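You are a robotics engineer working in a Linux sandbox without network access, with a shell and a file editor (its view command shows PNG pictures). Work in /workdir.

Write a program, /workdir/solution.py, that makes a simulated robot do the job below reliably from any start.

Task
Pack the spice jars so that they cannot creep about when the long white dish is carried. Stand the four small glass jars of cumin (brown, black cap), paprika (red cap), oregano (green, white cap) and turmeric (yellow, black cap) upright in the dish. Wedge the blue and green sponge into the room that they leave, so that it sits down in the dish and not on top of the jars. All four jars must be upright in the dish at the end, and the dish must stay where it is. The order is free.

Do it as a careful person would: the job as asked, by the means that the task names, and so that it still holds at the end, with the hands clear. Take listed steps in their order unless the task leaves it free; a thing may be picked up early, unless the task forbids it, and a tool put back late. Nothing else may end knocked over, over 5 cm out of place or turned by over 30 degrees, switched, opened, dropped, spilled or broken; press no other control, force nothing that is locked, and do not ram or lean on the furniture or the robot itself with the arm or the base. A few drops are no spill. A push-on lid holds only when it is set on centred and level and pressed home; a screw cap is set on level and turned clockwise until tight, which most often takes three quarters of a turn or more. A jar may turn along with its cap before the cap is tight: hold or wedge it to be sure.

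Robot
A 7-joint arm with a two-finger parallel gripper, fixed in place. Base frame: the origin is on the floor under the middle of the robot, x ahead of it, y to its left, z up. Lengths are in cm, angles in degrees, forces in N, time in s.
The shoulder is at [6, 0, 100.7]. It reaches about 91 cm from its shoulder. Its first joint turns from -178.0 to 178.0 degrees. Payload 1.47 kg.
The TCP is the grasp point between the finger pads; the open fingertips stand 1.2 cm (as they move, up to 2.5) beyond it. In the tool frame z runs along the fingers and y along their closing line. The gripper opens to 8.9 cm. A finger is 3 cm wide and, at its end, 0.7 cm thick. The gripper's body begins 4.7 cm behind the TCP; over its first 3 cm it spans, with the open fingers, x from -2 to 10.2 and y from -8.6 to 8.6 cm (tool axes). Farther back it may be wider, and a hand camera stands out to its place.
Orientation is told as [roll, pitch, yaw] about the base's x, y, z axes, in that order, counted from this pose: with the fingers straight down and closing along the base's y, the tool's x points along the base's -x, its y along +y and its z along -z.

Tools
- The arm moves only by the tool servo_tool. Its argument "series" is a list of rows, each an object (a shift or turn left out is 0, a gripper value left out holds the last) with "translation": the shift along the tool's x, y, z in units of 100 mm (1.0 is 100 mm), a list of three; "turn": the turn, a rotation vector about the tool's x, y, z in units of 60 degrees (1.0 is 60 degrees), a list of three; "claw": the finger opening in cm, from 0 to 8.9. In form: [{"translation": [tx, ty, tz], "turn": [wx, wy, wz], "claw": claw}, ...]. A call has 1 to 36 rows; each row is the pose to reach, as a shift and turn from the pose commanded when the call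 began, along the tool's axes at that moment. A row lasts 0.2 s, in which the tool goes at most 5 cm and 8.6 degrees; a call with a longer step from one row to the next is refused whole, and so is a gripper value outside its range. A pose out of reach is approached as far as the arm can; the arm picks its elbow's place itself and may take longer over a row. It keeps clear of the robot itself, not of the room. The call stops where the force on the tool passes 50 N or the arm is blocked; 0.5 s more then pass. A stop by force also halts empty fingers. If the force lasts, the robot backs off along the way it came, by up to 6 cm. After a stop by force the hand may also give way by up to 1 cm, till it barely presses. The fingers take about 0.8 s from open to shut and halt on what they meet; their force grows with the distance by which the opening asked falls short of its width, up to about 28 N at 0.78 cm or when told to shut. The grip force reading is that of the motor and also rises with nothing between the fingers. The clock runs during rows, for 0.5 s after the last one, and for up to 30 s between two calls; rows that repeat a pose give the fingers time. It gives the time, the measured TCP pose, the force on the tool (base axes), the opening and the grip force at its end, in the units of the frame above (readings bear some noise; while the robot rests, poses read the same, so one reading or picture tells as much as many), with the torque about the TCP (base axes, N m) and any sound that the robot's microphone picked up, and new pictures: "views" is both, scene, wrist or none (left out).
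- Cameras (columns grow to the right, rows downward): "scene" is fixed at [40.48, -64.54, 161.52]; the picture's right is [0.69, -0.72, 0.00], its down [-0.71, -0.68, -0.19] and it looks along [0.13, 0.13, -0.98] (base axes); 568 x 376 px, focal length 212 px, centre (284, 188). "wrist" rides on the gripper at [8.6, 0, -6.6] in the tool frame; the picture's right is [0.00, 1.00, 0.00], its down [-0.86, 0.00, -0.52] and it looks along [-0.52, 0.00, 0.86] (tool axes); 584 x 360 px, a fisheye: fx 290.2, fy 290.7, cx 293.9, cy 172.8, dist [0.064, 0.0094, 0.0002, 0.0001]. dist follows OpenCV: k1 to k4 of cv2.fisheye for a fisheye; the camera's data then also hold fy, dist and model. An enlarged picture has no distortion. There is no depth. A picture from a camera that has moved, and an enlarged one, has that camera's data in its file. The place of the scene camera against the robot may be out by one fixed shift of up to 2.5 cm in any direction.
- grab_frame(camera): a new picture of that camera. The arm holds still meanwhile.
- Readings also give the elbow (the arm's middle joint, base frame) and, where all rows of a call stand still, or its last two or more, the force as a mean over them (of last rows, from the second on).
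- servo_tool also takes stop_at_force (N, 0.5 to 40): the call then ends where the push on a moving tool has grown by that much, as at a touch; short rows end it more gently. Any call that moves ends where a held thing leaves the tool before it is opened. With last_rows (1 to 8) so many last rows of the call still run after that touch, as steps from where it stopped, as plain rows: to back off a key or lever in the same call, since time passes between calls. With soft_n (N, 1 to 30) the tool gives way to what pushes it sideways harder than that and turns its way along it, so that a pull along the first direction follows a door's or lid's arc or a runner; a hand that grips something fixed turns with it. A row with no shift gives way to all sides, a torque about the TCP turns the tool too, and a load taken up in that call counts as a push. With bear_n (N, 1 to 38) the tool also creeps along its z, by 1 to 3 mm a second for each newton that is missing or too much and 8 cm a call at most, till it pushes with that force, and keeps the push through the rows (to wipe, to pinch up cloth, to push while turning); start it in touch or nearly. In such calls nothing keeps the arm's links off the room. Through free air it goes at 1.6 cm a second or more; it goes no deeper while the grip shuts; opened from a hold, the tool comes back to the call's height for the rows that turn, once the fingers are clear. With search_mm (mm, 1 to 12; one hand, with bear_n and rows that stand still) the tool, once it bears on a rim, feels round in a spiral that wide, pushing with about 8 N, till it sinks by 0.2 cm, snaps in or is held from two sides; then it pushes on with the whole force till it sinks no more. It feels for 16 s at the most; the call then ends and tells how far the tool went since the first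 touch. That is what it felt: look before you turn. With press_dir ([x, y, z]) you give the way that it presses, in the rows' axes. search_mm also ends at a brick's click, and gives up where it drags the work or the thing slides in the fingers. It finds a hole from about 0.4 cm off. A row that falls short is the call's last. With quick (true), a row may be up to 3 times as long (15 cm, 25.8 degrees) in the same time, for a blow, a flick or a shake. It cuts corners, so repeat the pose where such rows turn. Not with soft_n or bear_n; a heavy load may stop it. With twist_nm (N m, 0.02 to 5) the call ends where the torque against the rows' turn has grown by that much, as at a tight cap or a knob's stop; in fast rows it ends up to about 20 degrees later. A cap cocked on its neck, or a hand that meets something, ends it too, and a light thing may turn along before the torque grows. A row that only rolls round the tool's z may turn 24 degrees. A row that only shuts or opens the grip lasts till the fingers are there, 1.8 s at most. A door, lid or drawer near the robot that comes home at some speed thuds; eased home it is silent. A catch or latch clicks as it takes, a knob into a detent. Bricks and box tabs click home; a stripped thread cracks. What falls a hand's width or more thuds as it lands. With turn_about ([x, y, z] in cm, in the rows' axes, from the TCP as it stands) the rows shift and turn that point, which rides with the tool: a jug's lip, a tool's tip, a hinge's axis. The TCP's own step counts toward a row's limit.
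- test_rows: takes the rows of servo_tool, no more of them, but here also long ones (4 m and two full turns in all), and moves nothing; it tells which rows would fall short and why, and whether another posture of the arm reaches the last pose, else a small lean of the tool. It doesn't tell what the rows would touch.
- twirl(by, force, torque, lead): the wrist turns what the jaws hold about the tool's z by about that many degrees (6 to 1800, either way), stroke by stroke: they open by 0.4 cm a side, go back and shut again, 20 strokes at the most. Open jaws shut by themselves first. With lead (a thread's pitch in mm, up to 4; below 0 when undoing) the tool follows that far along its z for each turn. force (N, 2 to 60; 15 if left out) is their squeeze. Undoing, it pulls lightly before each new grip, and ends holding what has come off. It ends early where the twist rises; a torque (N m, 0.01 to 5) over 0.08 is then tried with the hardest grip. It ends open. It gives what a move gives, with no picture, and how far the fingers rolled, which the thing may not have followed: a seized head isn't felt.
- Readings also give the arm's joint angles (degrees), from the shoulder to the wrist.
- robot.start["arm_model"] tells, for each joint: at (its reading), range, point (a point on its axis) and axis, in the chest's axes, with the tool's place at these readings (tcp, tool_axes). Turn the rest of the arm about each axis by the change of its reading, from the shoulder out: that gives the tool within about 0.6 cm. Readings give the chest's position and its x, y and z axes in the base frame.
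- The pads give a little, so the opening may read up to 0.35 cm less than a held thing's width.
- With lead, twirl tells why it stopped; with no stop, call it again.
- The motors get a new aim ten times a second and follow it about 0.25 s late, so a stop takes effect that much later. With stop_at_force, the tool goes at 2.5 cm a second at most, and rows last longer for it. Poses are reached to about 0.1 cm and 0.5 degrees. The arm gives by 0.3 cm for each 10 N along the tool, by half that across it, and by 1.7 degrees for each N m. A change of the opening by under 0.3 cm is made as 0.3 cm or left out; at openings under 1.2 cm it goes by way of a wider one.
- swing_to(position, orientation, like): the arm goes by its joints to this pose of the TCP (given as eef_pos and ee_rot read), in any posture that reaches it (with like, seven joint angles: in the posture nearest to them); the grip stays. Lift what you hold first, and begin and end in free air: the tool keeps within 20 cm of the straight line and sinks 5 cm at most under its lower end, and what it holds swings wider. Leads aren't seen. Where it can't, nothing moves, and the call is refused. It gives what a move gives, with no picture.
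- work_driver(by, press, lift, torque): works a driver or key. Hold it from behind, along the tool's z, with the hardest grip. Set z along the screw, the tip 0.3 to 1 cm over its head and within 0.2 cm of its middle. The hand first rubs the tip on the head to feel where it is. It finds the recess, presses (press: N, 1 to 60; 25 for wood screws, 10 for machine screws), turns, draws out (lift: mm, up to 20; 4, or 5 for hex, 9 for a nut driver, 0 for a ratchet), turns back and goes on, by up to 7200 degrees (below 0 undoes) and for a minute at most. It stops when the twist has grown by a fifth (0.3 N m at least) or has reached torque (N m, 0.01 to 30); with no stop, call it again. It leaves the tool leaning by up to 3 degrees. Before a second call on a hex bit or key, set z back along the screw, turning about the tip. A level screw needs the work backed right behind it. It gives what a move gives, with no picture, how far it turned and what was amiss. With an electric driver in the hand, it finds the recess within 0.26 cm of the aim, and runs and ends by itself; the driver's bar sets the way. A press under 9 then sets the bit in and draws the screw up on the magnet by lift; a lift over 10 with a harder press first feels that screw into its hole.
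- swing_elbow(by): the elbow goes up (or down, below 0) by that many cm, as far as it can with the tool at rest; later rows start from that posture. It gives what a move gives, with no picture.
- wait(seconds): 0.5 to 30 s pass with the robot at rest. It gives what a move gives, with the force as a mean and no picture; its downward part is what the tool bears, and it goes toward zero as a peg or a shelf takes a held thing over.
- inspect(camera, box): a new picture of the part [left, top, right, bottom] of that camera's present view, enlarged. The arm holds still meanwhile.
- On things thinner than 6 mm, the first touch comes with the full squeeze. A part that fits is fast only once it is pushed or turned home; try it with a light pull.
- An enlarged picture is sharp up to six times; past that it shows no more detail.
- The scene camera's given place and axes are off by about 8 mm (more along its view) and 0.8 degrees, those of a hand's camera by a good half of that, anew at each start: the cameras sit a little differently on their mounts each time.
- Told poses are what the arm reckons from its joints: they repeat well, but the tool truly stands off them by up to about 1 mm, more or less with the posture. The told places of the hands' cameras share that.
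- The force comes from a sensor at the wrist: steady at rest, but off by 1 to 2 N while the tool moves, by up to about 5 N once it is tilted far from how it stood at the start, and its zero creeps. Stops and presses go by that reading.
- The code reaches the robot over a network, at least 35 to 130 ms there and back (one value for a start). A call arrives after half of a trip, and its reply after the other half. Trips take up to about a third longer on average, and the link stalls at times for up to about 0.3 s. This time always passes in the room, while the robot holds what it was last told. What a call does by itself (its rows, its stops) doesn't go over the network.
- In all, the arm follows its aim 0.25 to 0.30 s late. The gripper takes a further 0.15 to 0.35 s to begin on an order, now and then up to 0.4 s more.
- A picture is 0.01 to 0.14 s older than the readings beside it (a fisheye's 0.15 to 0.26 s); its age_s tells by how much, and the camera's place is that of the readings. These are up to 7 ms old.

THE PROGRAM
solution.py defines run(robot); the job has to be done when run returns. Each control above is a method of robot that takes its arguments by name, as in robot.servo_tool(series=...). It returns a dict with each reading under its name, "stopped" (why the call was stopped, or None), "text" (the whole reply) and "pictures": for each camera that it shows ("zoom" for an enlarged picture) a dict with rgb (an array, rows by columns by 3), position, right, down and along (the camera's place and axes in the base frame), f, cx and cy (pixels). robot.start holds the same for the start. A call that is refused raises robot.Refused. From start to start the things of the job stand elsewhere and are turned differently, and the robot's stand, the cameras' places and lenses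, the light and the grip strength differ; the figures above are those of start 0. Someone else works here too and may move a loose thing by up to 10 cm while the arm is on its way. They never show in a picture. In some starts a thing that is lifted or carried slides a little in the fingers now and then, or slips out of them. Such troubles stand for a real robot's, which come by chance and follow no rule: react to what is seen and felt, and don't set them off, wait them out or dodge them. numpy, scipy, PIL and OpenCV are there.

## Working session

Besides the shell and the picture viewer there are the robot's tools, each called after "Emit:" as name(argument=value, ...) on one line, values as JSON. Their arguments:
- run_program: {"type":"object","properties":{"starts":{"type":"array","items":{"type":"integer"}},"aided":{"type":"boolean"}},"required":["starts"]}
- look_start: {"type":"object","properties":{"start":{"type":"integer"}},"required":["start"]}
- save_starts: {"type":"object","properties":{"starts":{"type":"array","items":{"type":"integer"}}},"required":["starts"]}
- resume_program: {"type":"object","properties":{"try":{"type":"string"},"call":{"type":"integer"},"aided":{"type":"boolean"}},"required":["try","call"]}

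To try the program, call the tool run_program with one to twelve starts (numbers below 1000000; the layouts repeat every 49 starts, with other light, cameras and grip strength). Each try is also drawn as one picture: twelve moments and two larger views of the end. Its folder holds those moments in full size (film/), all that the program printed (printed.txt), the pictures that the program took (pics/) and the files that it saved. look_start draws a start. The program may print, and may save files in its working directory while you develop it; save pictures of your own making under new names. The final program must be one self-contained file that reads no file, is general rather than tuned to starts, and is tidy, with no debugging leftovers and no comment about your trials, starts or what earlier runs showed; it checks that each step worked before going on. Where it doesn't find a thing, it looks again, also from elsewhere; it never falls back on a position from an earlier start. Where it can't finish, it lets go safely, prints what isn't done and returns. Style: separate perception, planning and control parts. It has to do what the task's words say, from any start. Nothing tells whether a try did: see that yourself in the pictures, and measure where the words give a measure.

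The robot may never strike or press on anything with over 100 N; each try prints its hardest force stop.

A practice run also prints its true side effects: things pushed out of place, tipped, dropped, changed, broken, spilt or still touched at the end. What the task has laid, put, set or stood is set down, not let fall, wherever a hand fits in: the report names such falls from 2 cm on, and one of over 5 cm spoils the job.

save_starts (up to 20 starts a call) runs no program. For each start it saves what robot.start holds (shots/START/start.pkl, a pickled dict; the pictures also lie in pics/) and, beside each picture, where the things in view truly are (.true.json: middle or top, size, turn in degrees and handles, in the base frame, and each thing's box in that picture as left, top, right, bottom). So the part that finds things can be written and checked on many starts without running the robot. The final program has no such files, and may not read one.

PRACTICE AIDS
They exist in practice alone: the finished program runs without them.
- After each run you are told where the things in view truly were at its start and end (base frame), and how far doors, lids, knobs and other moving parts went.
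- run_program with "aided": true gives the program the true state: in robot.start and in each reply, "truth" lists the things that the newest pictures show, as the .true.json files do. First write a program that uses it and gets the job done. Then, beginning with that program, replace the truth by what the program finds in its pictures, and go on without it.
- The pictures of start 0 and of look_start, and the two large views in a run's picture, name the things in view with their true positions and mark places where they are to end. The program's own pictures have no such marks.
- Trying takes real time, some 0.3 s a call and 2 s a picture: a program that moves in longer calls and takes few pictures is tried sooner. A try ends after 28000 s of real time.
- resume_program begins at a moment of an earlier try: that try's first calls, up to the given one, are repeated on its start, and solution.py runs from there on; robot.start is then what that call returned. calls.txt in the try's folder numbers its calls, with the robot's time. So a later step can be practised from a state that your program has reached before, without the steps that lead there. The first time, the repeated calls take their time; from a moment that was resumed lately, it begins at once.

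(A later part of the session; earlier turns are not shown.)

View /workdir/tmp/sheet0.png

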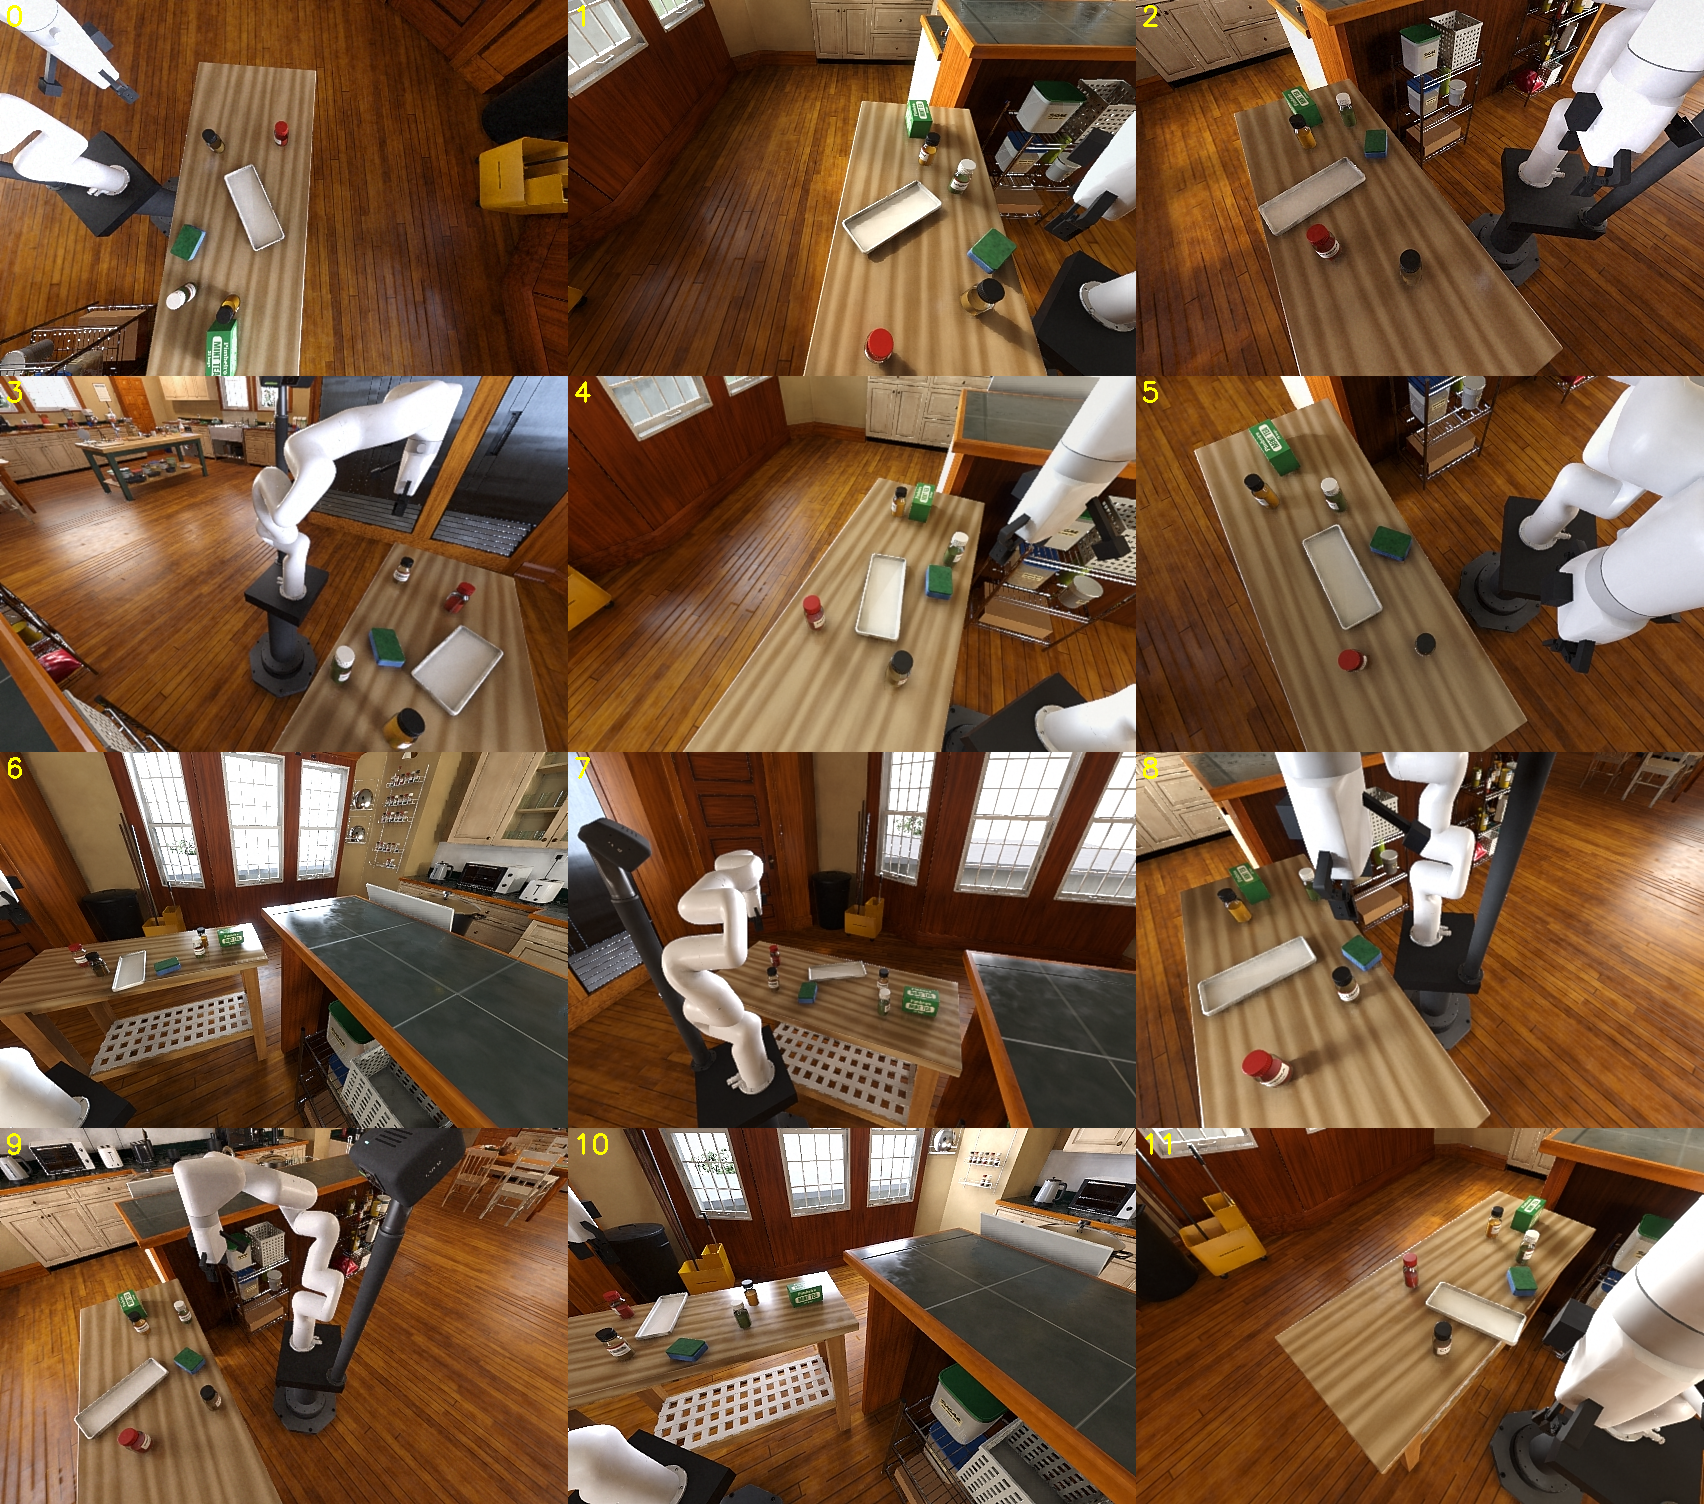

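View /workdir/tmp/sheet1.png

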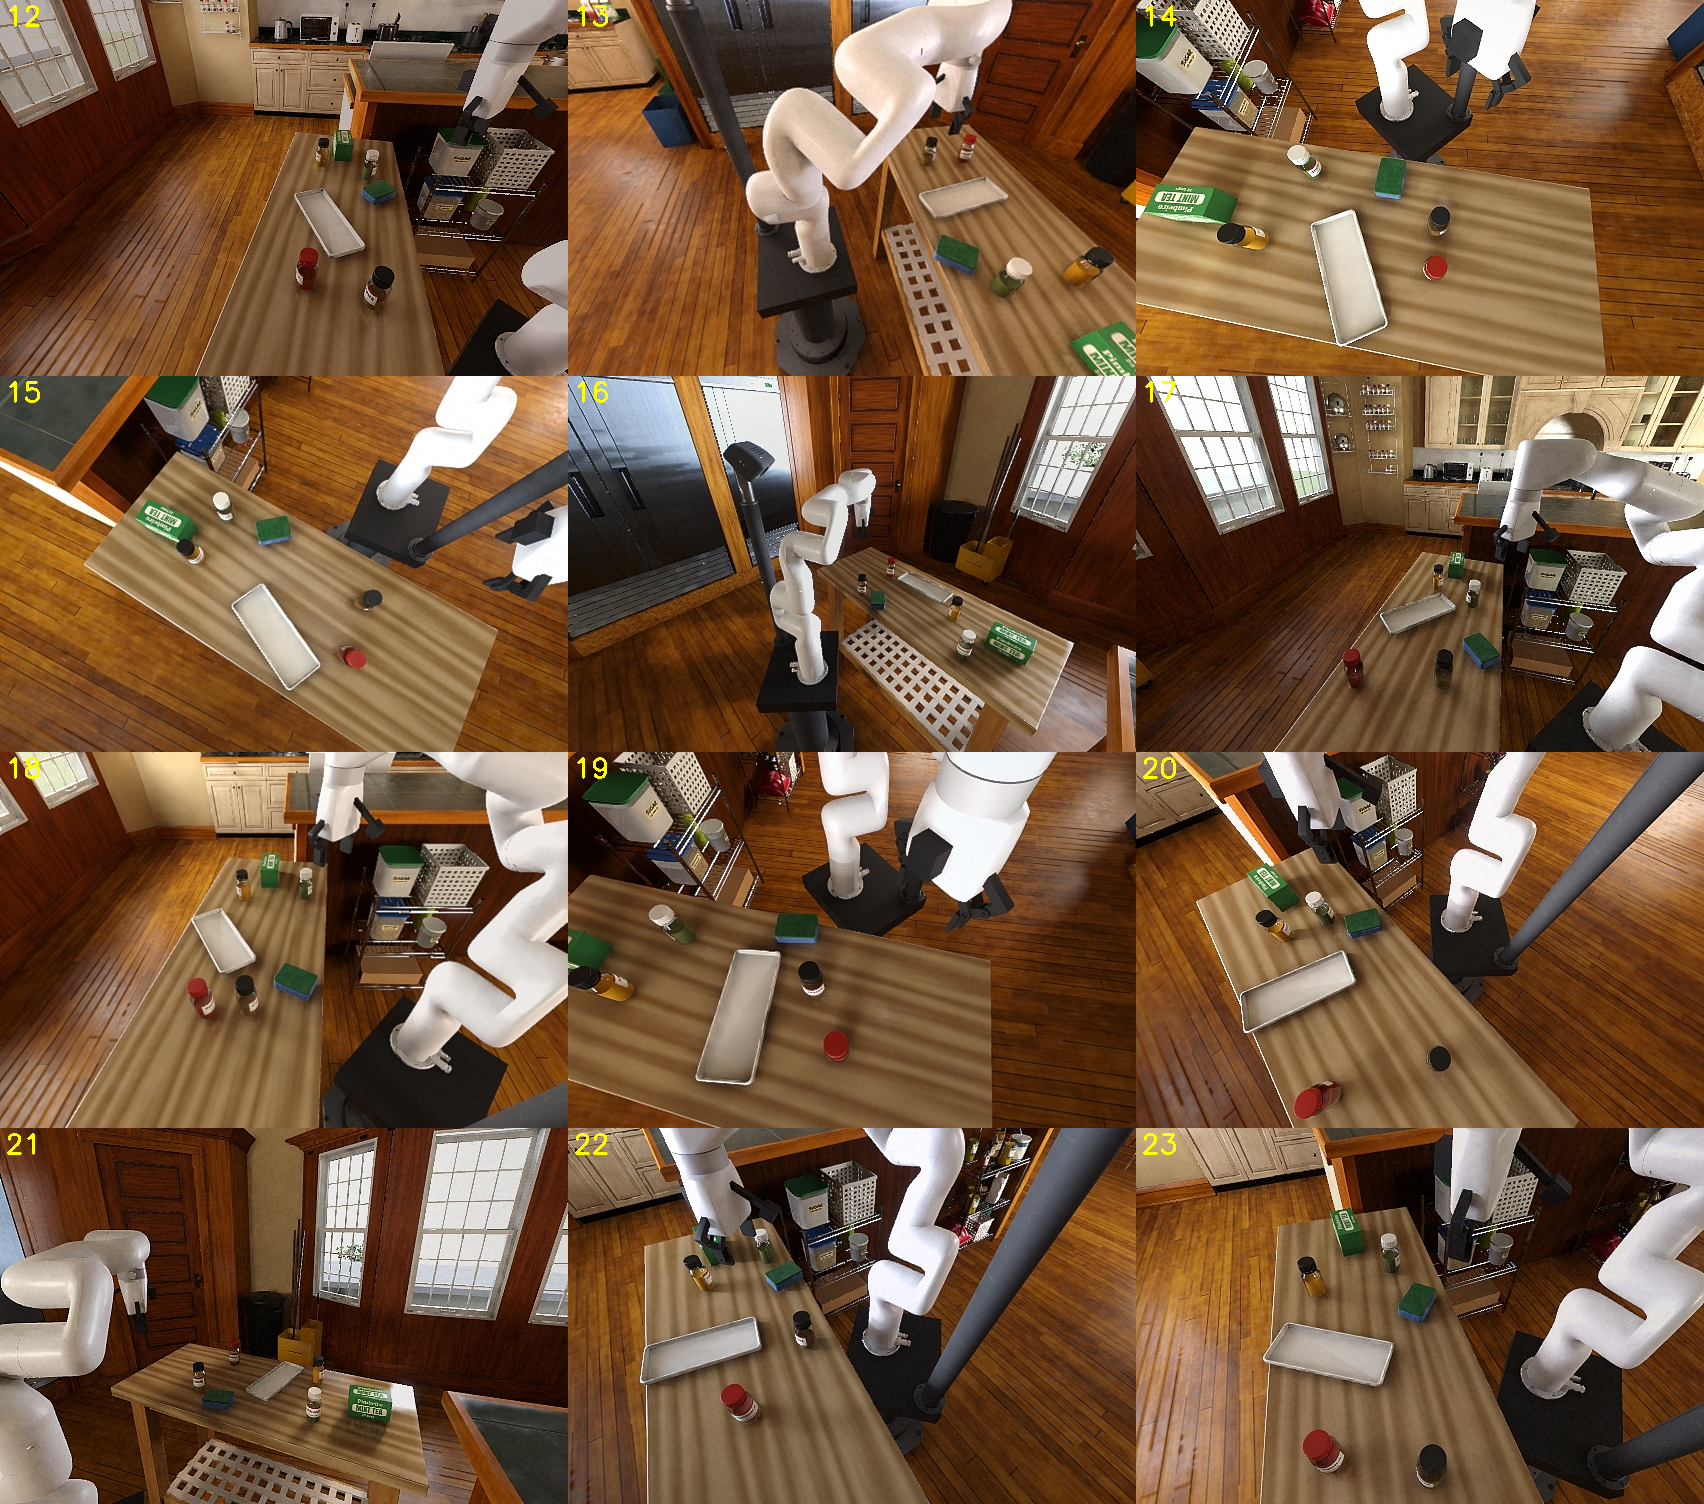

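View /workdir/tmp/sheet2.png

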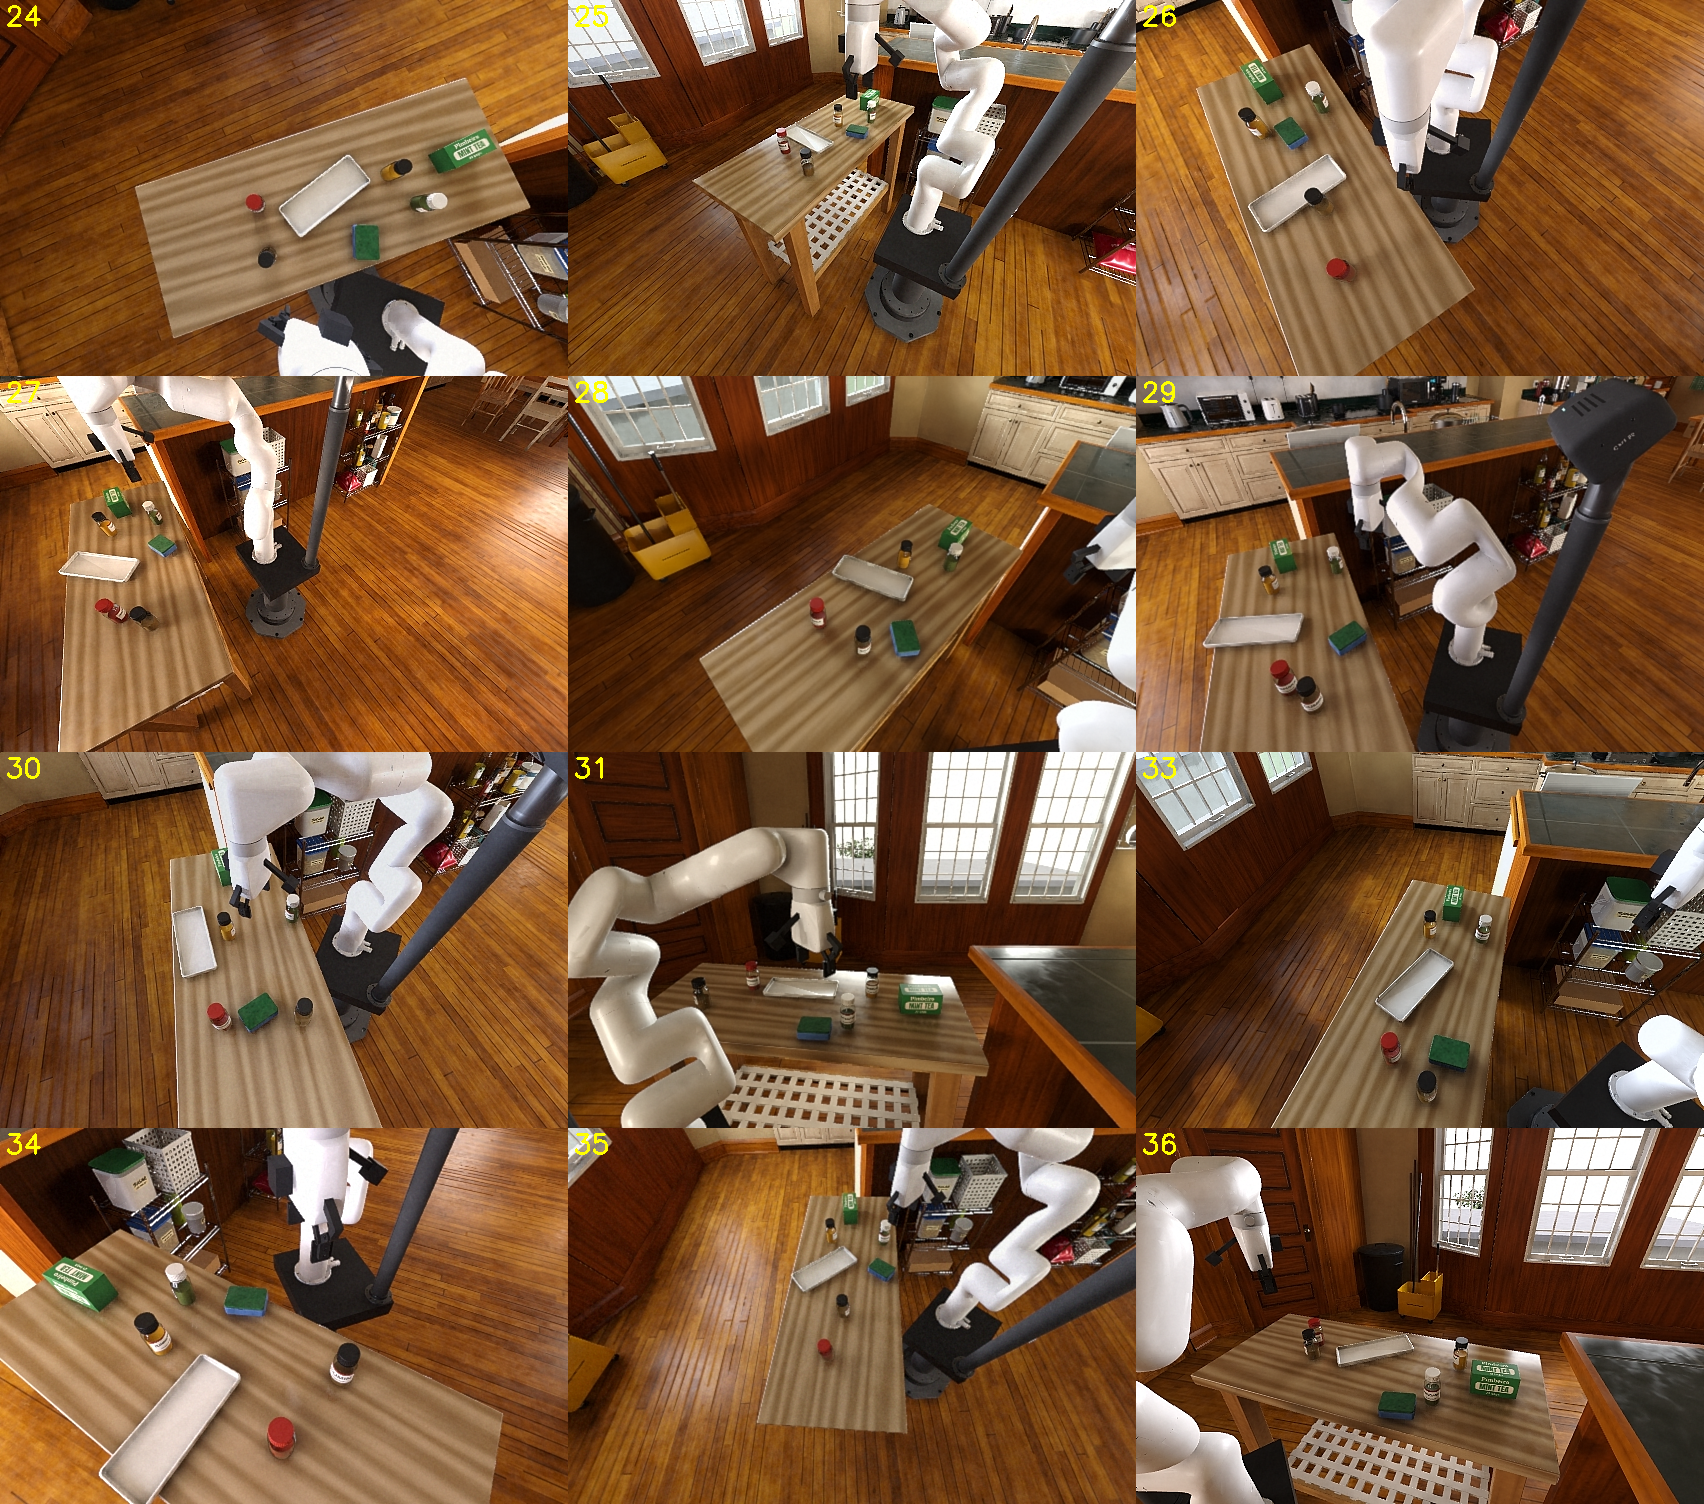

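```bash
cd /workdir; cat > tmp/lay.py <<'E'
import pickle,os,json
import numpy as np
ids=sorted(int(d) for d in os.listdir('shots') if os.path.exists(f'shots/{d}/start.pkl'))
names=set()
for i in ids:
    s=pickle.load(open(f'shots/{i}/start.pkl','rb'))
    t=json.load(open(f'shots/{i}/pics/000_scene.true.json'))['things']
    t2=json.load(open(f'shots/{i}/pics/000_wrist.true.json'))['things']
    for x in t+t2: names.add((x['name'],str(x.get('size')),str(x.get('foot_top_z')),str(x.get('top_z'))))
    J=[x['centre'][:2] for x in t if x['name']=='spice jar']
    d=[x for x in t if x['name'].startswith('dish')]
    sp=[x['centre'][:2] for x in t if x['name']=='sponge']
    r=lambda p: int(np.hypot(p[0]-6,p[1]))
    print(i,'dish',[(x['centre'][:2],x['yaw'],r(x['centre'])) for x in d],'jars',[(int(p[0]),int(p[1]),r(p)) for p in J],'sp',sp,s['chest position'][2], s['pictures']['wrist']['rgb'].shape,s['pictures']['wrist']['f'])
for n in sorted(names): print(n)
E
python3 tmp/lay.py
```

```text
0 dish [([38.6, -52.3], 68.0, 61)] jars [(61, -43, 70), (13, -68, 68), (44, -29, 48), (7, -56, 56)] sp [[16.8, -45.6]] 100.7 (360, 584, 3) 290.2
1 dish [([59.9, 30.8], 80.0, 62)] jars [(42, 56, 66), (66, 7, 60), (34, 35, 45), (53, 10, 48)] sp [[37.0, 21.9]] 100.68 (360, 584, 3) 290.2
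2 dish [([74.6, 29.9], 50.0, 74)] jars [(64, 44, 73), (83, 12, 78), (45, 47, 61), (74, 0, 68)] sp [[62.4, 10.2]] 100.7 (360, 584, 3) 290.2
3 dish [([63.3, -16.7], 63.0, 59)] jars [(62, 4, 56), (51, -40, 60), (45, 9, 40), (37, -35, 47)] sp [[46.2, -21.7]] 100.7 (360, 584, 3) 290.2
4 dish [([53.2, 26.1], -39.0, 53)] jars [(53, 46, 65), (80, 3, 74), (33, 34, 44), (54, 1, 48)] sp [[49.0, 10.6]] 100.69 (360, 584, 3) 290.2
5 dish [([61.2, 29.9], 129.0, 62)] jars [(52, 49, 67), (85, 12, 80), (37, 43, 53), (66, 10, 61)] sp [[50.3, 19.8]] 100.69 (360, 584, 3) 290.2
6 dish [([48.4, 21.7], -129.0, 47)] jars [(43, 44, 58), (76, 4, 70), (41, 30, 46), (67, 0, 61)] sp [[54.7, 7.1]] 100.68 (360, 584, 3) 290.2
7 dish [([50.6, 19.7], 158.0, 48)] jars [(27, 40, 46), (61, -1, 55), (22, 23, 28), (53, -11, 49)] sp [[32.8, 12.4]] 100.7 (360, 584, 3) 290.2
8 dish [([48.0, 32.0], 41.0, 52)] jars [(32, 54, 60), (63, 12, 58), (22, 36, 40), (44, 1, 38)] sp [[22.8, 24.4]] 100.7 (360, 584, 3) 290.2
9 dish [([63.1, 41.5], 63.0, 70)] jars [(48, 54, 69), (71, 15, 67), (32, 40, 48), (56, 7, 51)] sp [[46.7, 27.1]] 100.7 (360, 584, 3) 290.2
10 dish [([48.7, 38.3], -144.0, 57)] jars [(43, 51, 63), (65, 9, 60), (29, 30, 38), (53, 4, 47)] sp [[36.6, 13.0]] 100.71 (360, 584, 3) 290.2
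11 dish [([52.6, 5.8], -173.0, 46)] jars [(74, 7, 68), (65, -29, 66), (53, 21, 51), (51, -23, 50)] sp [[46.9, -12.5]] 100.72 (360, 584, 3) 290.2
12 dish [([59.0, 17.3], 160.0, 55)] jars [(47, 36, 54), (81, -3, 75), (34, 27, 39), (65, -10, 60)] sp [[56.6, -4.7]] 100.7 (360, 584, 3) 290.2
13 dish [([54.2, -2.2], -176.0, 48)] jars [(66, 15, 61), (63, -32, 66), (51, 17, 49), (45, -30, 49)] sp [[39.8, -20.4]] 100.7 (360, 584, 3) 290.2
14 dish [([50.5, 39.9], 70.0, 59)] jars [(35, 52, 60), (61, 21, 59), (28, 45, 50), (42, 14, 39)] sp [[29.4, 29.0]] 100.72 (360, 584, 3) 290.2
15 dish [([24.7, 65.4], -29.0, 68)] jars [(5, 62, 62), (53, 55, 73), (6, 47, 47), (52, 40, 61)] sp [[37.6, 39.4]] 100.7 (360, 584, 3) 290.2
16 dish [([60.2, 33.0], -49.0, 63)] jars [(45, 44, 59), (66, 11, 61), (28, 29, 37), (62, -7, 56)] sp [[35.3, 22.4]] 100.7 (360, 584, 3) 290.2
17 dish [([60.5, 29.9], -92.0, 62)] jars [(46, 57, 70), (70, 14, 65), (34, 38, 48), (53, 10, 48)] sp [[36.1, 23.6]] 100.71 (360, 584, 3) 290.2
18 dish [([61.7, 22.6], -12.0, 60)] jars [(43, 38, 54), (74, 4, 68), (37, 31, 44), (59, -11, 54)] sp [[34.6, 18.3]] 100.7 (360, 584, 3) 290.2
19 dish [([50.8, 26.1], -131.0, 51)] jars [(39, 44, 55), (69, 7, 64), (36, 31, 43), (54, 1, 48)] sp [[32.0, 16.5]] 100.72 (360, 584, 3) 290.2
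20 dish [([51.5, 31.9], -154.0, 55)] jars [(40, 53, 63), (59, 16, 55), (18, 47, 49), (48, 10, 43)] sp [[37.3, 13.0]] 100.71 (360, 584, 3) 290.2
21 dish [([66.8, 30.9], 26.0, 68)] jars [(56, 52, 72), (80, 22, 77), (38, 40, 51), (66, 5, 60)] sp [[42.3, 28.5]] 100.73 (360, 584, 3) 290.2
22 dish [([48.1, 23.6], 33.0, 48)] jars [(30, 35, 43), (59, 3, 53), (24, 16, 24), (46, -11, 42)] sp [[38.0, -4.4]] 100.71 (360, 584, 3) 290.2
23 dish [([54.0, 24.1], -169.0, 53)] jars [(41, 41, 54), (68, 9, 62), (25, 37, 41), (54, -6, 48)] sp [[42.1, 3.5]] 100.69 (360, 584, 3) 290.2
24 dish [([34.4, 39.8], -32.0, 48)] jars [(25, 57, 60), (46, 24, 47), (13, 49, 49), (41, 13, 37)] sp [[25.7, 25.0]] 100.72 (360, 584, 3) 290.2
25 dish [([65.2, -8.2], 168.0, 59)] jars [(66, 4, 60), (58, -26, 58), (49, 11, 44), (45, -37, 54)] sp [[46.1, -23.4]] 100.71 (360, 584, 3) 290.2
26 dish [([45.7, 34.5], -133.0, 52)] jars [(26, 55, 58), (63, 15, 59), (36, 38, 49), (47, 3, 41)] sp [[54.2, 15.3]] 100.69 (360, 584, 3) 290.2
27 dish [([68.5, -17.0], -42.0, 64)] jars [(66, 9, 60), (61, -34, 65), (58, 17, 55), (43, -30, 48)] sp [[45.6, -13.9]] 100.7 (360, 584, 3) 290.2
28 dish [([65.1, 38.7], -120.0, 70)] jars [(48, 57, 71), (70, 26, 69), (39, 45, 56), (67, 10, 62)] sp [[41.1, 32.8]] 100.72 (360, 584, 3) 290.2
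29 dish [([69.4, 22.8], -160.0, 67)] jars [(48, 36, 55), (76, 6, 70), (39, 38, 50), (59, -10, 54)] sp [[40.5, 18.3]] 100.68 (360, 584, 3) 290.2
30 dish [([53.2, 31.5], 134.0, 56)] jars [(30, 50, 56), (43, 25, 45), (11, 40, 41), (27, 10, 23)] sp [[22.5, 44.7]] 100.72 (360, 584, 3) 290.2
31 dish [([53.2, 26.8], 130.0, 54)] jars [(41, 40, 53), (68, 5, 62), (23, 41, 45), (51, 0, 45)] sp [[43.1, 5.5]] 100.71 (360, 584, 3) 290.2
33 dish [([63.2, 37.5], 108.0, 68)] jars [(48, 54, 69), (78, 22, 75), (36, 52, 60), (66, 8, 60)] sp [[40.4, 42.5]] 100.7 (360, 584, 3) 290.2
34 dish [([52.7, 43.2], 40.0, 63)] jars [(35, 53, 61), (53, 25, 54), (20, 45, 47), (46, 13, 43)] sp [[33.3, 20.4]] 100.7 (360, 584, 3) 290.2
35 dish [([56.1, 27.2], -101.0, 57)] jars [(28, 52, 57), (65, 13, 61), (35, 37, 48), (47, 0, 41)] sp [[37.8, 12.9]] 100.69 (360, 584, 3) 290.2
36 dish [([52.2, 25.1], -14.0, 52)] jars [(36, 40, 50), (71, 1, 65), (33, 34, 43), (55, -5, 49)] sp [[45.9, -2.5]] 100.69 (360, 584, 3) 290.2
37 dish [([45.0, 28.2], 11.0, 48)] jars [(33, 52, 59), (63, 7, 57), (21, 30, 33), (46, 1, 40)] sp [[29.3, 10.8]] 100.69 (360, 584, 3) 290.2
38 dish [([76.8, -30.4], 117.0, 77)] jars [(77, -5, 71), (72, -49, 82), (59, -12, 54), (49, -46, 63)] sp [[58.7, -35.1]] 100.69 (360, 584, 3) 290.2
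39 dish [([50.9, 37.4], -135.0, 58)] jars [(30, 44, 50), (56, 10, 51), (20, 40, 43), (42, 12, 38)] sp [[25.0, 28.2]] 100.71 (360, 584, 3) 290.2
('dish of apple slices', '[26.5, 10.5, 1.6]', '[91.0, 92.6]', 'None')
('lid', '[3.9, 3.9, 1.8]', '[99.9, 101.7]', 'None')
('slice dish', '[25.7, 9.7]', 'None', 'None')
('spice jar', '[4.6, 4.6, 10.3]', '[91.0, 101.3]', 'None')
('sponge', 'None', 'None', '94.2')
('tea box', '[13.0, 6.5, 7.5]', '[91.0, 98.5]', 'None')
```

```bash
cd /workdir; cat > tmp/kin.py <<'E'
import pickle,os
import numpy as np
from scipy.spatial.transform import Rotation as Rot
np.set_printoptions(precision=2,suppress=True,linewidth=160)
ids=sorted(int(d) for d in os.listdir('shots') if os.path.exists(f'shots/{d}/start.pkl'))
def fk(m,q):
    R=np.eye(3);t=np.zeros(3);P=[];A=[]
    for a,p,ax,qq in zip(m['at'],m['point'],m['axis'],q):
        p=np.array(p);ax=np.array(ax)/np.linalg.norm(ax)
        P.append(R@p+t);A.append(R@ax)
        Ri=Rot.from_rotvec(ax*np.radians(qq-a)).as_matrix()
        t=t+R@(p-Ri@p);R=R@Ri
    return R@np.array(m['tcp'])+t,R@np.array(m['tool_axes']).T,np.array(P),np.array(A)
for i in ids[:14]:
    s=pickle.load(open(f'shots/{i}/start.pkl','rb'))
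    print(i,s['joint angles'],s['eef_pos'],s['elbow'],s['arm_model']['range'][1],s['arm_model']['range'][5])
s=pickle.load(open(f'shots/0/start.pkl','rb'));m=s['arm_model']
for x in fk(m,np.zeros(7)): print(x)
s=pickle.load(open(f'shots/5/start.pkl','rb'));m=s['arm_model']
for x in fk(m,np.zeros(7)): print(x)
E
python3 tmp/kin.py
```

```text
0 [-86.1, -40.8, 40.6, 111.2, 25.6, 100.9, 132.1] [37.56, -11.05, 114.13] [8.3, 16.3, 125.49] [-116.0, 118.0] [-95.0, 178.0]
1 [43.3, -18.9, -2.0, 105.4, -0.6, 93.4, -138.6] [33.9, 24.06, 115.22] [2.8, -3.2, 130.11] [-116.0, 118.0] [-95.0, 178.0]
2 [66.1, -19.3, 1.1, 104.7, 0.4, 94.6, -112.8] [19.88, 33.61, 115.91] [3.99, -4.3, 130.1] [-116.0, 118.0] [-95.0, 178.0]
3 [84.5, -37.9, -39.2, 99.2, -24.4, 110.2, -137.2] [37.45, 7.94, 120.05] [7.9, -15.1, 126.31] [-116.0, 118.0] [-95.0, 178.0]
4 [67.9, -31.6, -32.9, 106.2, -16.7, 100.4, -144.1] [37.97, 9.85, 116.9] [4.3, -11.81, 127.99] [-116.0, 118.0] [-95.0, 178.0]
5 [70.0, -11.3, 0.4, 93.0, 0.1, 98.3, -109.6] [19.3, 37.47, 118.39] [5.79, -0.61, 130.49] [-116.0, 118.0] [-95.0, 178.0]
6 [47.9, -3.6, 5.1, 79.7, 0.2, 103.9, -126.9] [31.3, 34.04, 121.36] [7.89, 2.81, 130.31] [-116.0, 118.0] [-95.0, 178.0]
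7 [43.0, -16.4, 17.6, 97.0, 5.0, 98.7, -119.4] [21.53, 34.27, 118.31] [2.39, -1.2, 130.2] [-116.0, 118.0] [-95.0, 178.0]
8 [73.6, -11.7, 0.9, 83.7, 0.2, 107.7, -105.4] [15.75, 35.83, 123.74] [5.7, -0.68, 130.49] [-116.0, 118.0] [-95.0, 178.0]
9 [72.0, -32.2, -30.6, 97.4, -16.9, 110.4, -140.6] [35.03, 9.8, 122.05] [4.89, -12.1, 127.89] [-116.0, 118.0] [-95.0, 178.0]
10 [39.5, -4.9, 0.2, 80.4, 0.0, 104.5, -140.3] [37.95, 26.51, 121.78] [8.1, 1.69, 130.3] [-116.0, 118.0] [-95.0, 178.0]
11 [46.0, -14.5, 1.5, 99.2, 0.4, 95.2, -132.6] [32.03, 28.78, 116.59] [4.31, -1.51, 130.38] [-116.0, 118.0] [-95.0, 178.0]
12 [-85.7, -40.1, 42.7, 94.8, 29.0, 114.3, 141.8] [39.1, -2.94, 121.04] [8.41, 16.18, 125.61] [-116.0, 118.0] [-95.0, 178.0]
13 [86.4, -29.7, -55.4, 98.8, -24.4, 98.2, -148.8] [45.9, 6.0, 114.94] [9.48, -12.19, 127.61] [-116.0, 118.0] [-95.0, 178.0]
[-4.11  0.   88.23]
[[-1.  0. -0.]
 [-0. -1. -0.]
 [-0. -0.  1.]]
[[ 6.    0.    0.  ]
 [ 6.    0.    0.  ]
 [ 6.    0.   29.3 ]
 [11.25 -0.   29.3 ]
 [ 3.5  -0.   63.55]
 [ 3.5  -0.   63.55]
 [-4.1   0.   73.25]]
[[ 0.  0.  1.]
 [ 0.  1.  0.]
 [ 0. -0.  1.]
 [ 0.  1. -0.]
 [ 0.  0.  1.]
 [-0.  1. -0.]
 [-0. -0.  1.]]
[-4.1  -0.01 88.24]
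[[-1.  0. -0.]
 [-0. -1. -0.]
 [-0. -0.  1.]]
[[ 6.    0.    0.  ]
 [ 6.    0.    0.  ]
 [ 6.   -0.   29.3 ]
 [11.25  0.   29.3 ]
 [ 3.49 -0.   63.56]
 [ 3.49 -0.   63.56]
 [-4.1  -0.01 73.26]]
[[ 0.  0.  1.]
 [-0.  1.  0.]
 [-0. -0.  1.]
 [-0.  1. -0.]
 [-0.  0.  1.]
 [-0.  1.  0.]
 [-0. -0.  1.]]
```

```bash
cd /workdir; mkdir -p dev; cat > dev/base.py <<'E'
import numpy as np, cv2, pickle
from scipy.spatial.transform import Rotation as Rot
R0=np.diag([-1.,1,-1])
def rot_from_rpy(rpy): return Rot.from_euler('xyz',rpy,degrees=True).as_matrix()@R0
def rpy_from_rot(R): return Rot.from_matrix(R@R0.T).as_euler('xyz',degrees=True)
def tool_rot(heading,lean=0.0):
    """camera side (tool x) points to heading; fingers lean toward the heading by lean"""
    h,l=np.radians(heading),np.radians(lean)
    d=np.array([np.cos(h),np.sin(h),0]);up=np.array([0,0,1.])
    z=np.sin(l)*d-np.cos(l)*up; x=np.cos(l)*d+np.sin(l)*up
    return np.column_stack([x,np.cross(z,x),z])
class Arm:
    def __init__(s,robot): s.r=robot; s.last=robot.start; s.log=[]
    @property
    def p(s): return np.array(s.last['eef_pos'],float)
    @property
    def R(s): return rot_from_rpy(s.last['ee_rot'])
    def move(s,p,R=None,claw=None,step=4.0,hold=0,**kw):
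        p0,Ra=s.p,s.R
        if R is None: R=Ra
        t=Ra.T@(np.array(p,float)-p0); w=Rot.from_matrix(Ra.T@R).as_rotvec(degrees=True)
        n=int(max(1,np.ceil(np.linalg.norm(t)/step),np.ceil(np.linalg.norm(w)/8)))
        rows=[]
        for i in list(range(1,n+1))+[n]*hold:
            r={'translation':(t*i/n/10).tolist(),'turn':(w*i/n/60).tolist()}
            if claw is not None: r['claw']=claw
            rows.append(r)
        s.last=s.r.servo_tool(series=rows,**kw)
        if s.last['stopped']: print('STOPPED',s.last['stopped'])
        return s.last
    def swing(s,p,R,like=None):
        kw={} if like is None else {'like':list(like)}
        s.last=s.r.swing_to(position=list(map(float,p)),orientation=rpy_from_rot(R).tolist(),**kw)
        return s.last
    def show(s,tag=''):
        l=s.last
        print(tag,l['clock'],l['eef_pos'],l['ee_rot'],'F',l['ft_force'],'T',l['ft_torque'],'gap',l['finger_gap'],l['finger_force'],'q',l['joint angles'])
def things(rep,name): return [t for t in rep['truth'] if t['name']==name] if isinstance(rep['truth'],list) else None
E
cat > dev/e1.py <<'E'
def run(robot):
    a=Arm(robot)
    print(type(robot.start['truth']), robot.start['truth'])
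    d=np.array([59.9,30.8,91.4]);az=np.degrees(np.arctan2(d[1],d[0]-6))
    R=tool_rot(az,30)
    r=a.swing(d+[-3,-2,22],R,like=[az,20,0,70,0,60,0]);a.show('swing');print(r['text'])
    r=robot.grab_frame(camera='wrist');print(r.keys(),r['text'])
    r=robot.inspect(camera='wrist',box=[146,90,438,270]);print({k:(v if k!='rgb' else v.shape) for k,v in r['pictures']['zoom'].items()})
    r=robot.inspect(camera='wrist',box=[0,0,584,360]);print({k:(v if k!='rgb' else v.shape) for k,v in r['pictures']['zoom'].items()})
    # close look at dish end
    e=d-10*np.array([np.cos(np.radians(80)),np.sin(np.radians(80)),0])
    a.move(e+[0,0,14],tool_rot(80,0));a.move(e+[0,0,5],views='wrist');a.show()
    r=robot.inspect(camera='wrist',box=[146,60,438,240])
    a.move(e+[0,0,16])
    s=np.array([37,21.9,94.2])
    a.move(s+[0,0,14],tool_rot(86,0));a.move(s+[0,0,8],views='wrist');a.show()
    r=robot.inspect(camera='wrist',box=[146,60,438,240])
    j=np.array([42.3,56,101.7])
    a.move(s+[0,0,16])
    a.move(j+[0,0,6],tool_rot(57,0),views='wrist');a.show()
    r=robot.inspect(camera='wrist',box=[146,90,438,270])
    r=robot.inspect(camera='scene',box=[250,120,450,280]);print({k:(v if k!='rgb' else v.shape) for k,v in r['pictures']['zoom'].items()})
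    print(r['truth'])
E
cat dev/base.py dev/e1.py > solution.py
```

```text
(no output)
```

Emit:
run_program(starts=[1], aided=true)

```text
start 1: the program ran to its end; ended at 16 s after 15 calls; force stops 0; side effects: none; picture: runs/003_start1/film.png
truly, at the start (base frame, cm): spice jar middle [42.3, 56.0, 96.2], turned -135.0 degrees; slice dish top [59.9, 30.8, 91.4], turned 80.0 degrees; spice jar middle [66.3, 7.7, 96.2], turned 138.0 degrees; spice jar middle [34.2, 35.5, 96.2], turned -45.0 degrees; spice jar middle [53.5, 10.6, 96.2], turned -132.0 degrees; sponge middle [37.0, 21.9, 92.6]; dish of apple slices middle [59.9, 30.8, 91.8], turned 80.0 degrees; lid middle [34.2, 35.5, 100.8], turned -45.0 degrees; lid middle [53.5, 10.6, 100.8], turned -132.0 degrees; lid middle [42.3, 56.0, 100.8], turned -135.0 degrees; lid middle [66.3, 7.7, 100.8], turned 138.0 degrees
truly, at the end (base frame, cm): spice jar middle [42.3, 56.0, 96.2], turned -135.0 degrees; slice dish top [59.9, 30.8, 91.4], turned 80.0 degrees; spice jar middle [66.3, 7.7, 96.2], turned 138.0 degrees; spice jar middle [34.2, 35.5, 96.2], turned -45.0 degrees; spice jar middle [53.5, 10.6, 96.2], turned -132.0 degrees; sponge middle [37.0, 21.9, 92.6]; dish of apple slices middle [59.9, 30.8, 91.8], turned 80.0 degrees; lid middle [42.3, 56.0, 100.8], turned -135.0 degrees; lid middle [34.2, 35.5, 100.8], turned -45.0 degrees; lid middle [53.5, 10.6, 100.8], turned -132.0 degrees
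rray([ 60.45,  30.83, 123.14]), 'right': array([ 0.4957, -0.8685, -0.0016]), 'down': array([-0.8683, -0.4956,  0.0204]), 'along': array([-0.0185, -0.0087, -0.9998]), 'f': 523.5, 'cx': 296.1, 'cy': 276.7, 'age_s': 0.183, 'rgb': (584, 584, 3)}
{'position': array([ 60.44,  30.83, 123.14]), 'right': array([ 0.4959, -0.8684, -0.0015]), 'down': array([-0.8682, -0.4958,  0.0202]), 'along': array([-0.0183, -0.0087, -0.9998]), 'f': 178.5, 'cx': 295.4, 'cy': 282.3, 'age_s': 0.153, 'rgb': (584, 584, 3)}
 7.1 [58.18, 20.91, 96.47] [0.1, 0.1, -100.1] F [-0.2, 0.4, 0.5] T [-0.04, -0.05, 0.01] gap 8.88 0.1 q [22.8, 17.8, -1.1, 94.6, 0.4, 67.5, -58.3]
 11.5 [37.04, 21.85, 102.18] [-0.1, 0.0, -93.9] F [0.1, 0.0, 0.4] T [0.01, 0.01, 0.0] gap 8.88 0.1 q [27.9, -19.1, 6.3, 127.0, 2.2, 72.1, -53.0]
 15.4 [41.78, 53.14, 107.79] [-0.1, -0.2, -120.4] F [0.0, 0.3, 0.6] T [-0.05, -0.01, -0.01] gap 8.88 0.1 q [52.6, 49.6, 13.4, 25.2, -10.5, 106.0, -1.0]
{'position': array([ 41.66,  63.5 , 146.26]), 'right': array([-0.6702, -0.7422,  0.    ]), 'down': array([-0.5751,  0.5192, -0.6322]), 'along': array([ 0.4693, -0.4237, -0.7748]), 'f': 558.2, 'cx': 128.9, 'cy': 159.8, 'age_s': 0.093, 'rgb': (376, 568, 3)}
[{'name': 'spice jar', 'centre': [42.3, 56.0, 96.2], 'size': [4.6, 4.6, 10.3], 'yaw': -135.0, 'tilt': 0, 'foot_top_z': [91.0, 101.3]}, {'name': 'slice dish', 'top': [59.9, 30.8, 91.4], 'size': [25.7, 9.7], 'yaw': 80.0}, {'name': 'spice jar', 'centre': [66.3, 7.7, 96.2], 'size': [4.6, 4.6, 10.3], 'yaw': 138.0, 'tilt': 0, 'foot_top_z': [91.0, 101.3]}, {'name': 'spice jar', 'centre': [34.2, 35.5, 96.2], 'size': [4.6, 4.6, 10.3], 'yaw': -45.0, 'tilt': 0, 'foot_top_z': [91.0, 101.3]}, {'name': 'spice jar', 'centre': [53.5, 10.6, 96.2], 'size': [4.6, 4.6, 10.3], 'yaw': -132.0, 'tilt': 0, 'foot_top_z': [91.0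, 101.3]}, {'name': 'sponge', 'centre': [37.0, 21.9, 92.6], 'corners': [[40.4, 26.2, 93.9], [34.4, 26.6, 92.7], [33.7, 17.7, 91.3], [39.7, 17.2, 92.7]], 'top_z': 94.2}, {'name': 'dish of apple slices', 'centre': [59.9, 30.8, 91.8], 'size': [26.5, 10.5, 1.6], 'yaw': 80.0, 'tilt': 0, 'foot_top_z': [91.0, 92.6]}, {'name': 'lid', 'centre': [42.3, 56.0, 100.8], 'size': [3.9, 3.9, 1.8], 'yaw': -135.0, 'tilt': 0, 'foot_top_z': [99.9, 101.7]}, {'name': 'lid', 'centre': [34.2, 35.5, 100.8], 'size': [3.9, 3.9, 1.8], 'yaw': -45.0, 'tilt': 0, 'foot_top_z': [99.9, 101.7]}, {'name': 'lid', 'centre': [53.5, 10.6, 100.8], 'size': [3.9, 3.9, 1.8], 'yaw': -132.0, 'tilt': 0, 'foot_top_z': [99.9, 101.7]}]
```

```bash
cd /workdir; ls runs/003_start1 runs/003_start1/pics; cat runs/003_start1/calls.txt | cut -c1-150; head -c 4500 runs/003_start1/printed.txt | tail -c 3000; cat > tmp/mont.py <<'E'
import sys,cv2,numpy as np
out,cols,w=sys.argv[1],int(sys.argv[2]),int(sys.argv[3])
ims=[cv2.imread(f) for f in sys.argv[4:]]
ims=[cv2.resize(i,(w,int(round(i.shape[0]*w/i.shape[1]))),interpolation=cv2.INTER_AREA if i.shape[1]>w else cv2.INTER_CUBIC) for i in ims]
for i,f in zip(ims,sys.argv[4:]): cv2.putText(i,f.split('/')[-1][:-4],(3,14),0,0.45,(0,255,255),1)
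rows=[]
for k in range(0,len(ims),cols):
    r=ims[k:k+cols];h=max(i.shape[0] for i in r)
    r=[np.pad(i,((0,h-i.shape[0]),(0,0),(0,0))) for i in r]
    r=np.hstack(r);rows.append(np.pad(r,((0,0),(0,cols*w-r.shape[1]),(0,0))))
cv2.imwrite(out,np.vstack(rows))
E
python3 tmp/mont.py tmp/m.png 3 584 $(ls runs/003_start1/pics/*.png | grep -v 000_)
```

```text
runs/003_start1:
calls.txt
film
film.png
pics
printed.txt
solution.py

runs/003_start1/pics:
000_scene.json
000_scene.png
000_wrist.json
000_wrist.png
002_wrist.json
002_wrist.png
003_zoom.json
003_zoom.png
004_zoom.json
004_zoom.png
007_wrist.json
007_wrist.png
008_zoom.json
008_zoom.png
011_wrist.json
011_wrist.png
013_zoom.json
013_zoom.png
015_wrist.json
015_wrist.png
016_zoom.json
016_zoom.png
017_zoom.json
017_zoom.png
1 3.5 s swing_to
2 3.5 s grab_frame
3 3.6 s inspect
4 3.7 s inspect
5 5.9 s servo_tool
6 7.1 s servo_tool
7 7.2 s inspect
8 8.6 s servo_tool
9 10.5 s servo_tool
10 11.5 s servo_tool
11 11.6 s inspect
12 12.8 s servo_tool
13 15.4 s servo_tool
14 15.4 s inspect
15 15.5 s inspect
[-0.1, -0.1, -0.1] T [0.02, -0.02, -0.01] gap 8.88 0.1 q [25.7, -1.4, 3.7, 102.8, 0.4, 48.7, -0.4]
clock: 3.5
eef_pos: [56.92, 28.83, 113.39]
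ee_rot: [-0.1, 30.0, -150.4]
ft_force: [-0.1, -0.1, -0.1]
ft_torque: [0.02, -0.02, -0.01]
finger_gap: 8.88
finger_force: 0.1
joint angles: [25.7, -1.4, 3.7, 102.8, 0.4, 48.7, -0.4]
elbow: [9.88, 2.31, 130.09]
chest position: [0.01, 0.01, 100.68]
chest axes: [[1.0, 0.0, 0.0], [0.0, 1.0, 0.0], [0.0, 0.0, 1.0]]
dict_keys(['stopped', 'text', 'taken', 'truth', 'pictures']) taken
{'position': array([ 60.45,  30.83, 123.14]), 'right': array([ 0.4957, -0.8685, -0.0016]), 'down': array([-0.8683, -0.4956,  0.0204]), 'along': array([-0.0185, -0.0087, -0.9998]), 'f': 523.5, 'cx': 296.1, 'cy': 276.7, 'age_s': 0.183, 'rgb': (584, 584, 3)}
{'position': array([ 60.44,  30.83, 123.14]), 'right': array([ 0.4959, -0.8684, -0.0015]), 'down': array([-0.8682, -0.4958,  0.0202]), 'along': array([-0.0183, -0.0087, -0.9998]), 'f': 178.5, 'cx': 295.4, 'cy': 282.3, 'age_s': 0.153, 'rgb': (584, 584, 3)}
 7.1 [58.18, 20.91, 96.47] [0.1, 0.1, -100.1] F [-0.2, 0.4, 0.5] T [-0.04, -0.05, 0.01] gap 8.88 0.1 q [22.8, 17.8, -1.1, 94.6, 0.4, 67.5, -58.3]
 11.5 [37.04, 21.85, 102.18] [-0.1, 0.0, -93.9] F [0.1, 0.0, 0.4] T [0.01, 0.01, 0.0] gap 8.88 0.1 q [27.9, -19.1, 6.3, 127.0, 2.2, 72.1, -53.0]
 15.4 [41.78, 53.14, 107.79] [-0.1, -0.2, -120.4] F [0.0, 0.3, 0.6] T [-0.05, -0.01, -0.01] gap 8.88 0.1 q [52.6, 49.6, 13.4, 25.2, -10.5, 106.0, -1.0]
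{'position': array([ 41.66,  63.5 , 146.26]), 'right': array([-0.6702, -0.7422,  0.    ]), 'down': array([-0.5751,  0.5192, -0.6322]), 'along': array([ 0.4693, -0.4237, -0.7748]), 'f': 558.2, 'cx': 128.9, 'cy': 159.8, 'age_s': 0.093, 'rgb': (376, 568, 3)}
[{'name': 'spice jar', 'centre': [42.3, 56.0, 96.2], 'size': [4.6, 4.6, 10.3], 'yaw': -135.0, 'tilt': 0, 'foot_top_z': [91.0, 101.3]}, {'name': 'slice dish', 'top': [59.9, 30.8, 91.4], 'size': [25.7, 9.7], 'yaw': 80.0}, {'name': 'spice jar', 'centre': [66.3, 7.7, 96.2], 'size': [4.6, 4.6, 10.3], 'yaw': 138.0, 'tilt': 0, 'foot_top_z': [91.0, 101.3]}, {'name': 'spice jar', 'centre': [34.2, 35.5, 96.2], 'size': [4.6, 4.6, 10.3], 'yaw': -45.0, 'tilt': 0, 'foot_top_z': [91.0, 101.3]}, {'name': 'spice jar', 'centre': [53.5, 10.6, 96.2], 'size': [4.6, 4.6, 10.3], 'yaw': -132.0, 'tilt': 0, 'foot_top_z': [91.0, 101.3]}, {'name': 'sponge', 'centre': [37.0, 21.9, 92.6], 'corners': [[40.4, 26.2, 93.9], [34.4, 26.6, 92.7], [33.7, 17.7, 91.3], [39.7, 17.2, 92.7]], 'top_z': 94.2}, {'name': 'dish of apple slices', 'centre': [59.9, 30.8, 91.8], 'size': [26.5, 10.5, 1.6], 'yaw': 80.0, 'tilt': 0, 'foot_top_z': [91.0, 92.6]}, {'name': 'lid', 'centre': [42.3, 56.0, 100.8], 'size': [3.9, 3.9, 1.8], 'yaw': -135.0, 'tilt': 0, 'foot_top_z': [99.9, 101.7]}, {'name': 'lid', 'centre': [34.2, 35.5, 100.8], 'size': [3.9, 3.9, 1.8], 'yaw': -45.0, 'tilt': 0, 'foot_top_z': [99.9, 101.7]}, {'name': 'lid', 'centre': [53.5, 10.6, 100.8], 'size': [3.9, 3.9, 1.8], 'yaw': -132.0, 'tilt': 
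```

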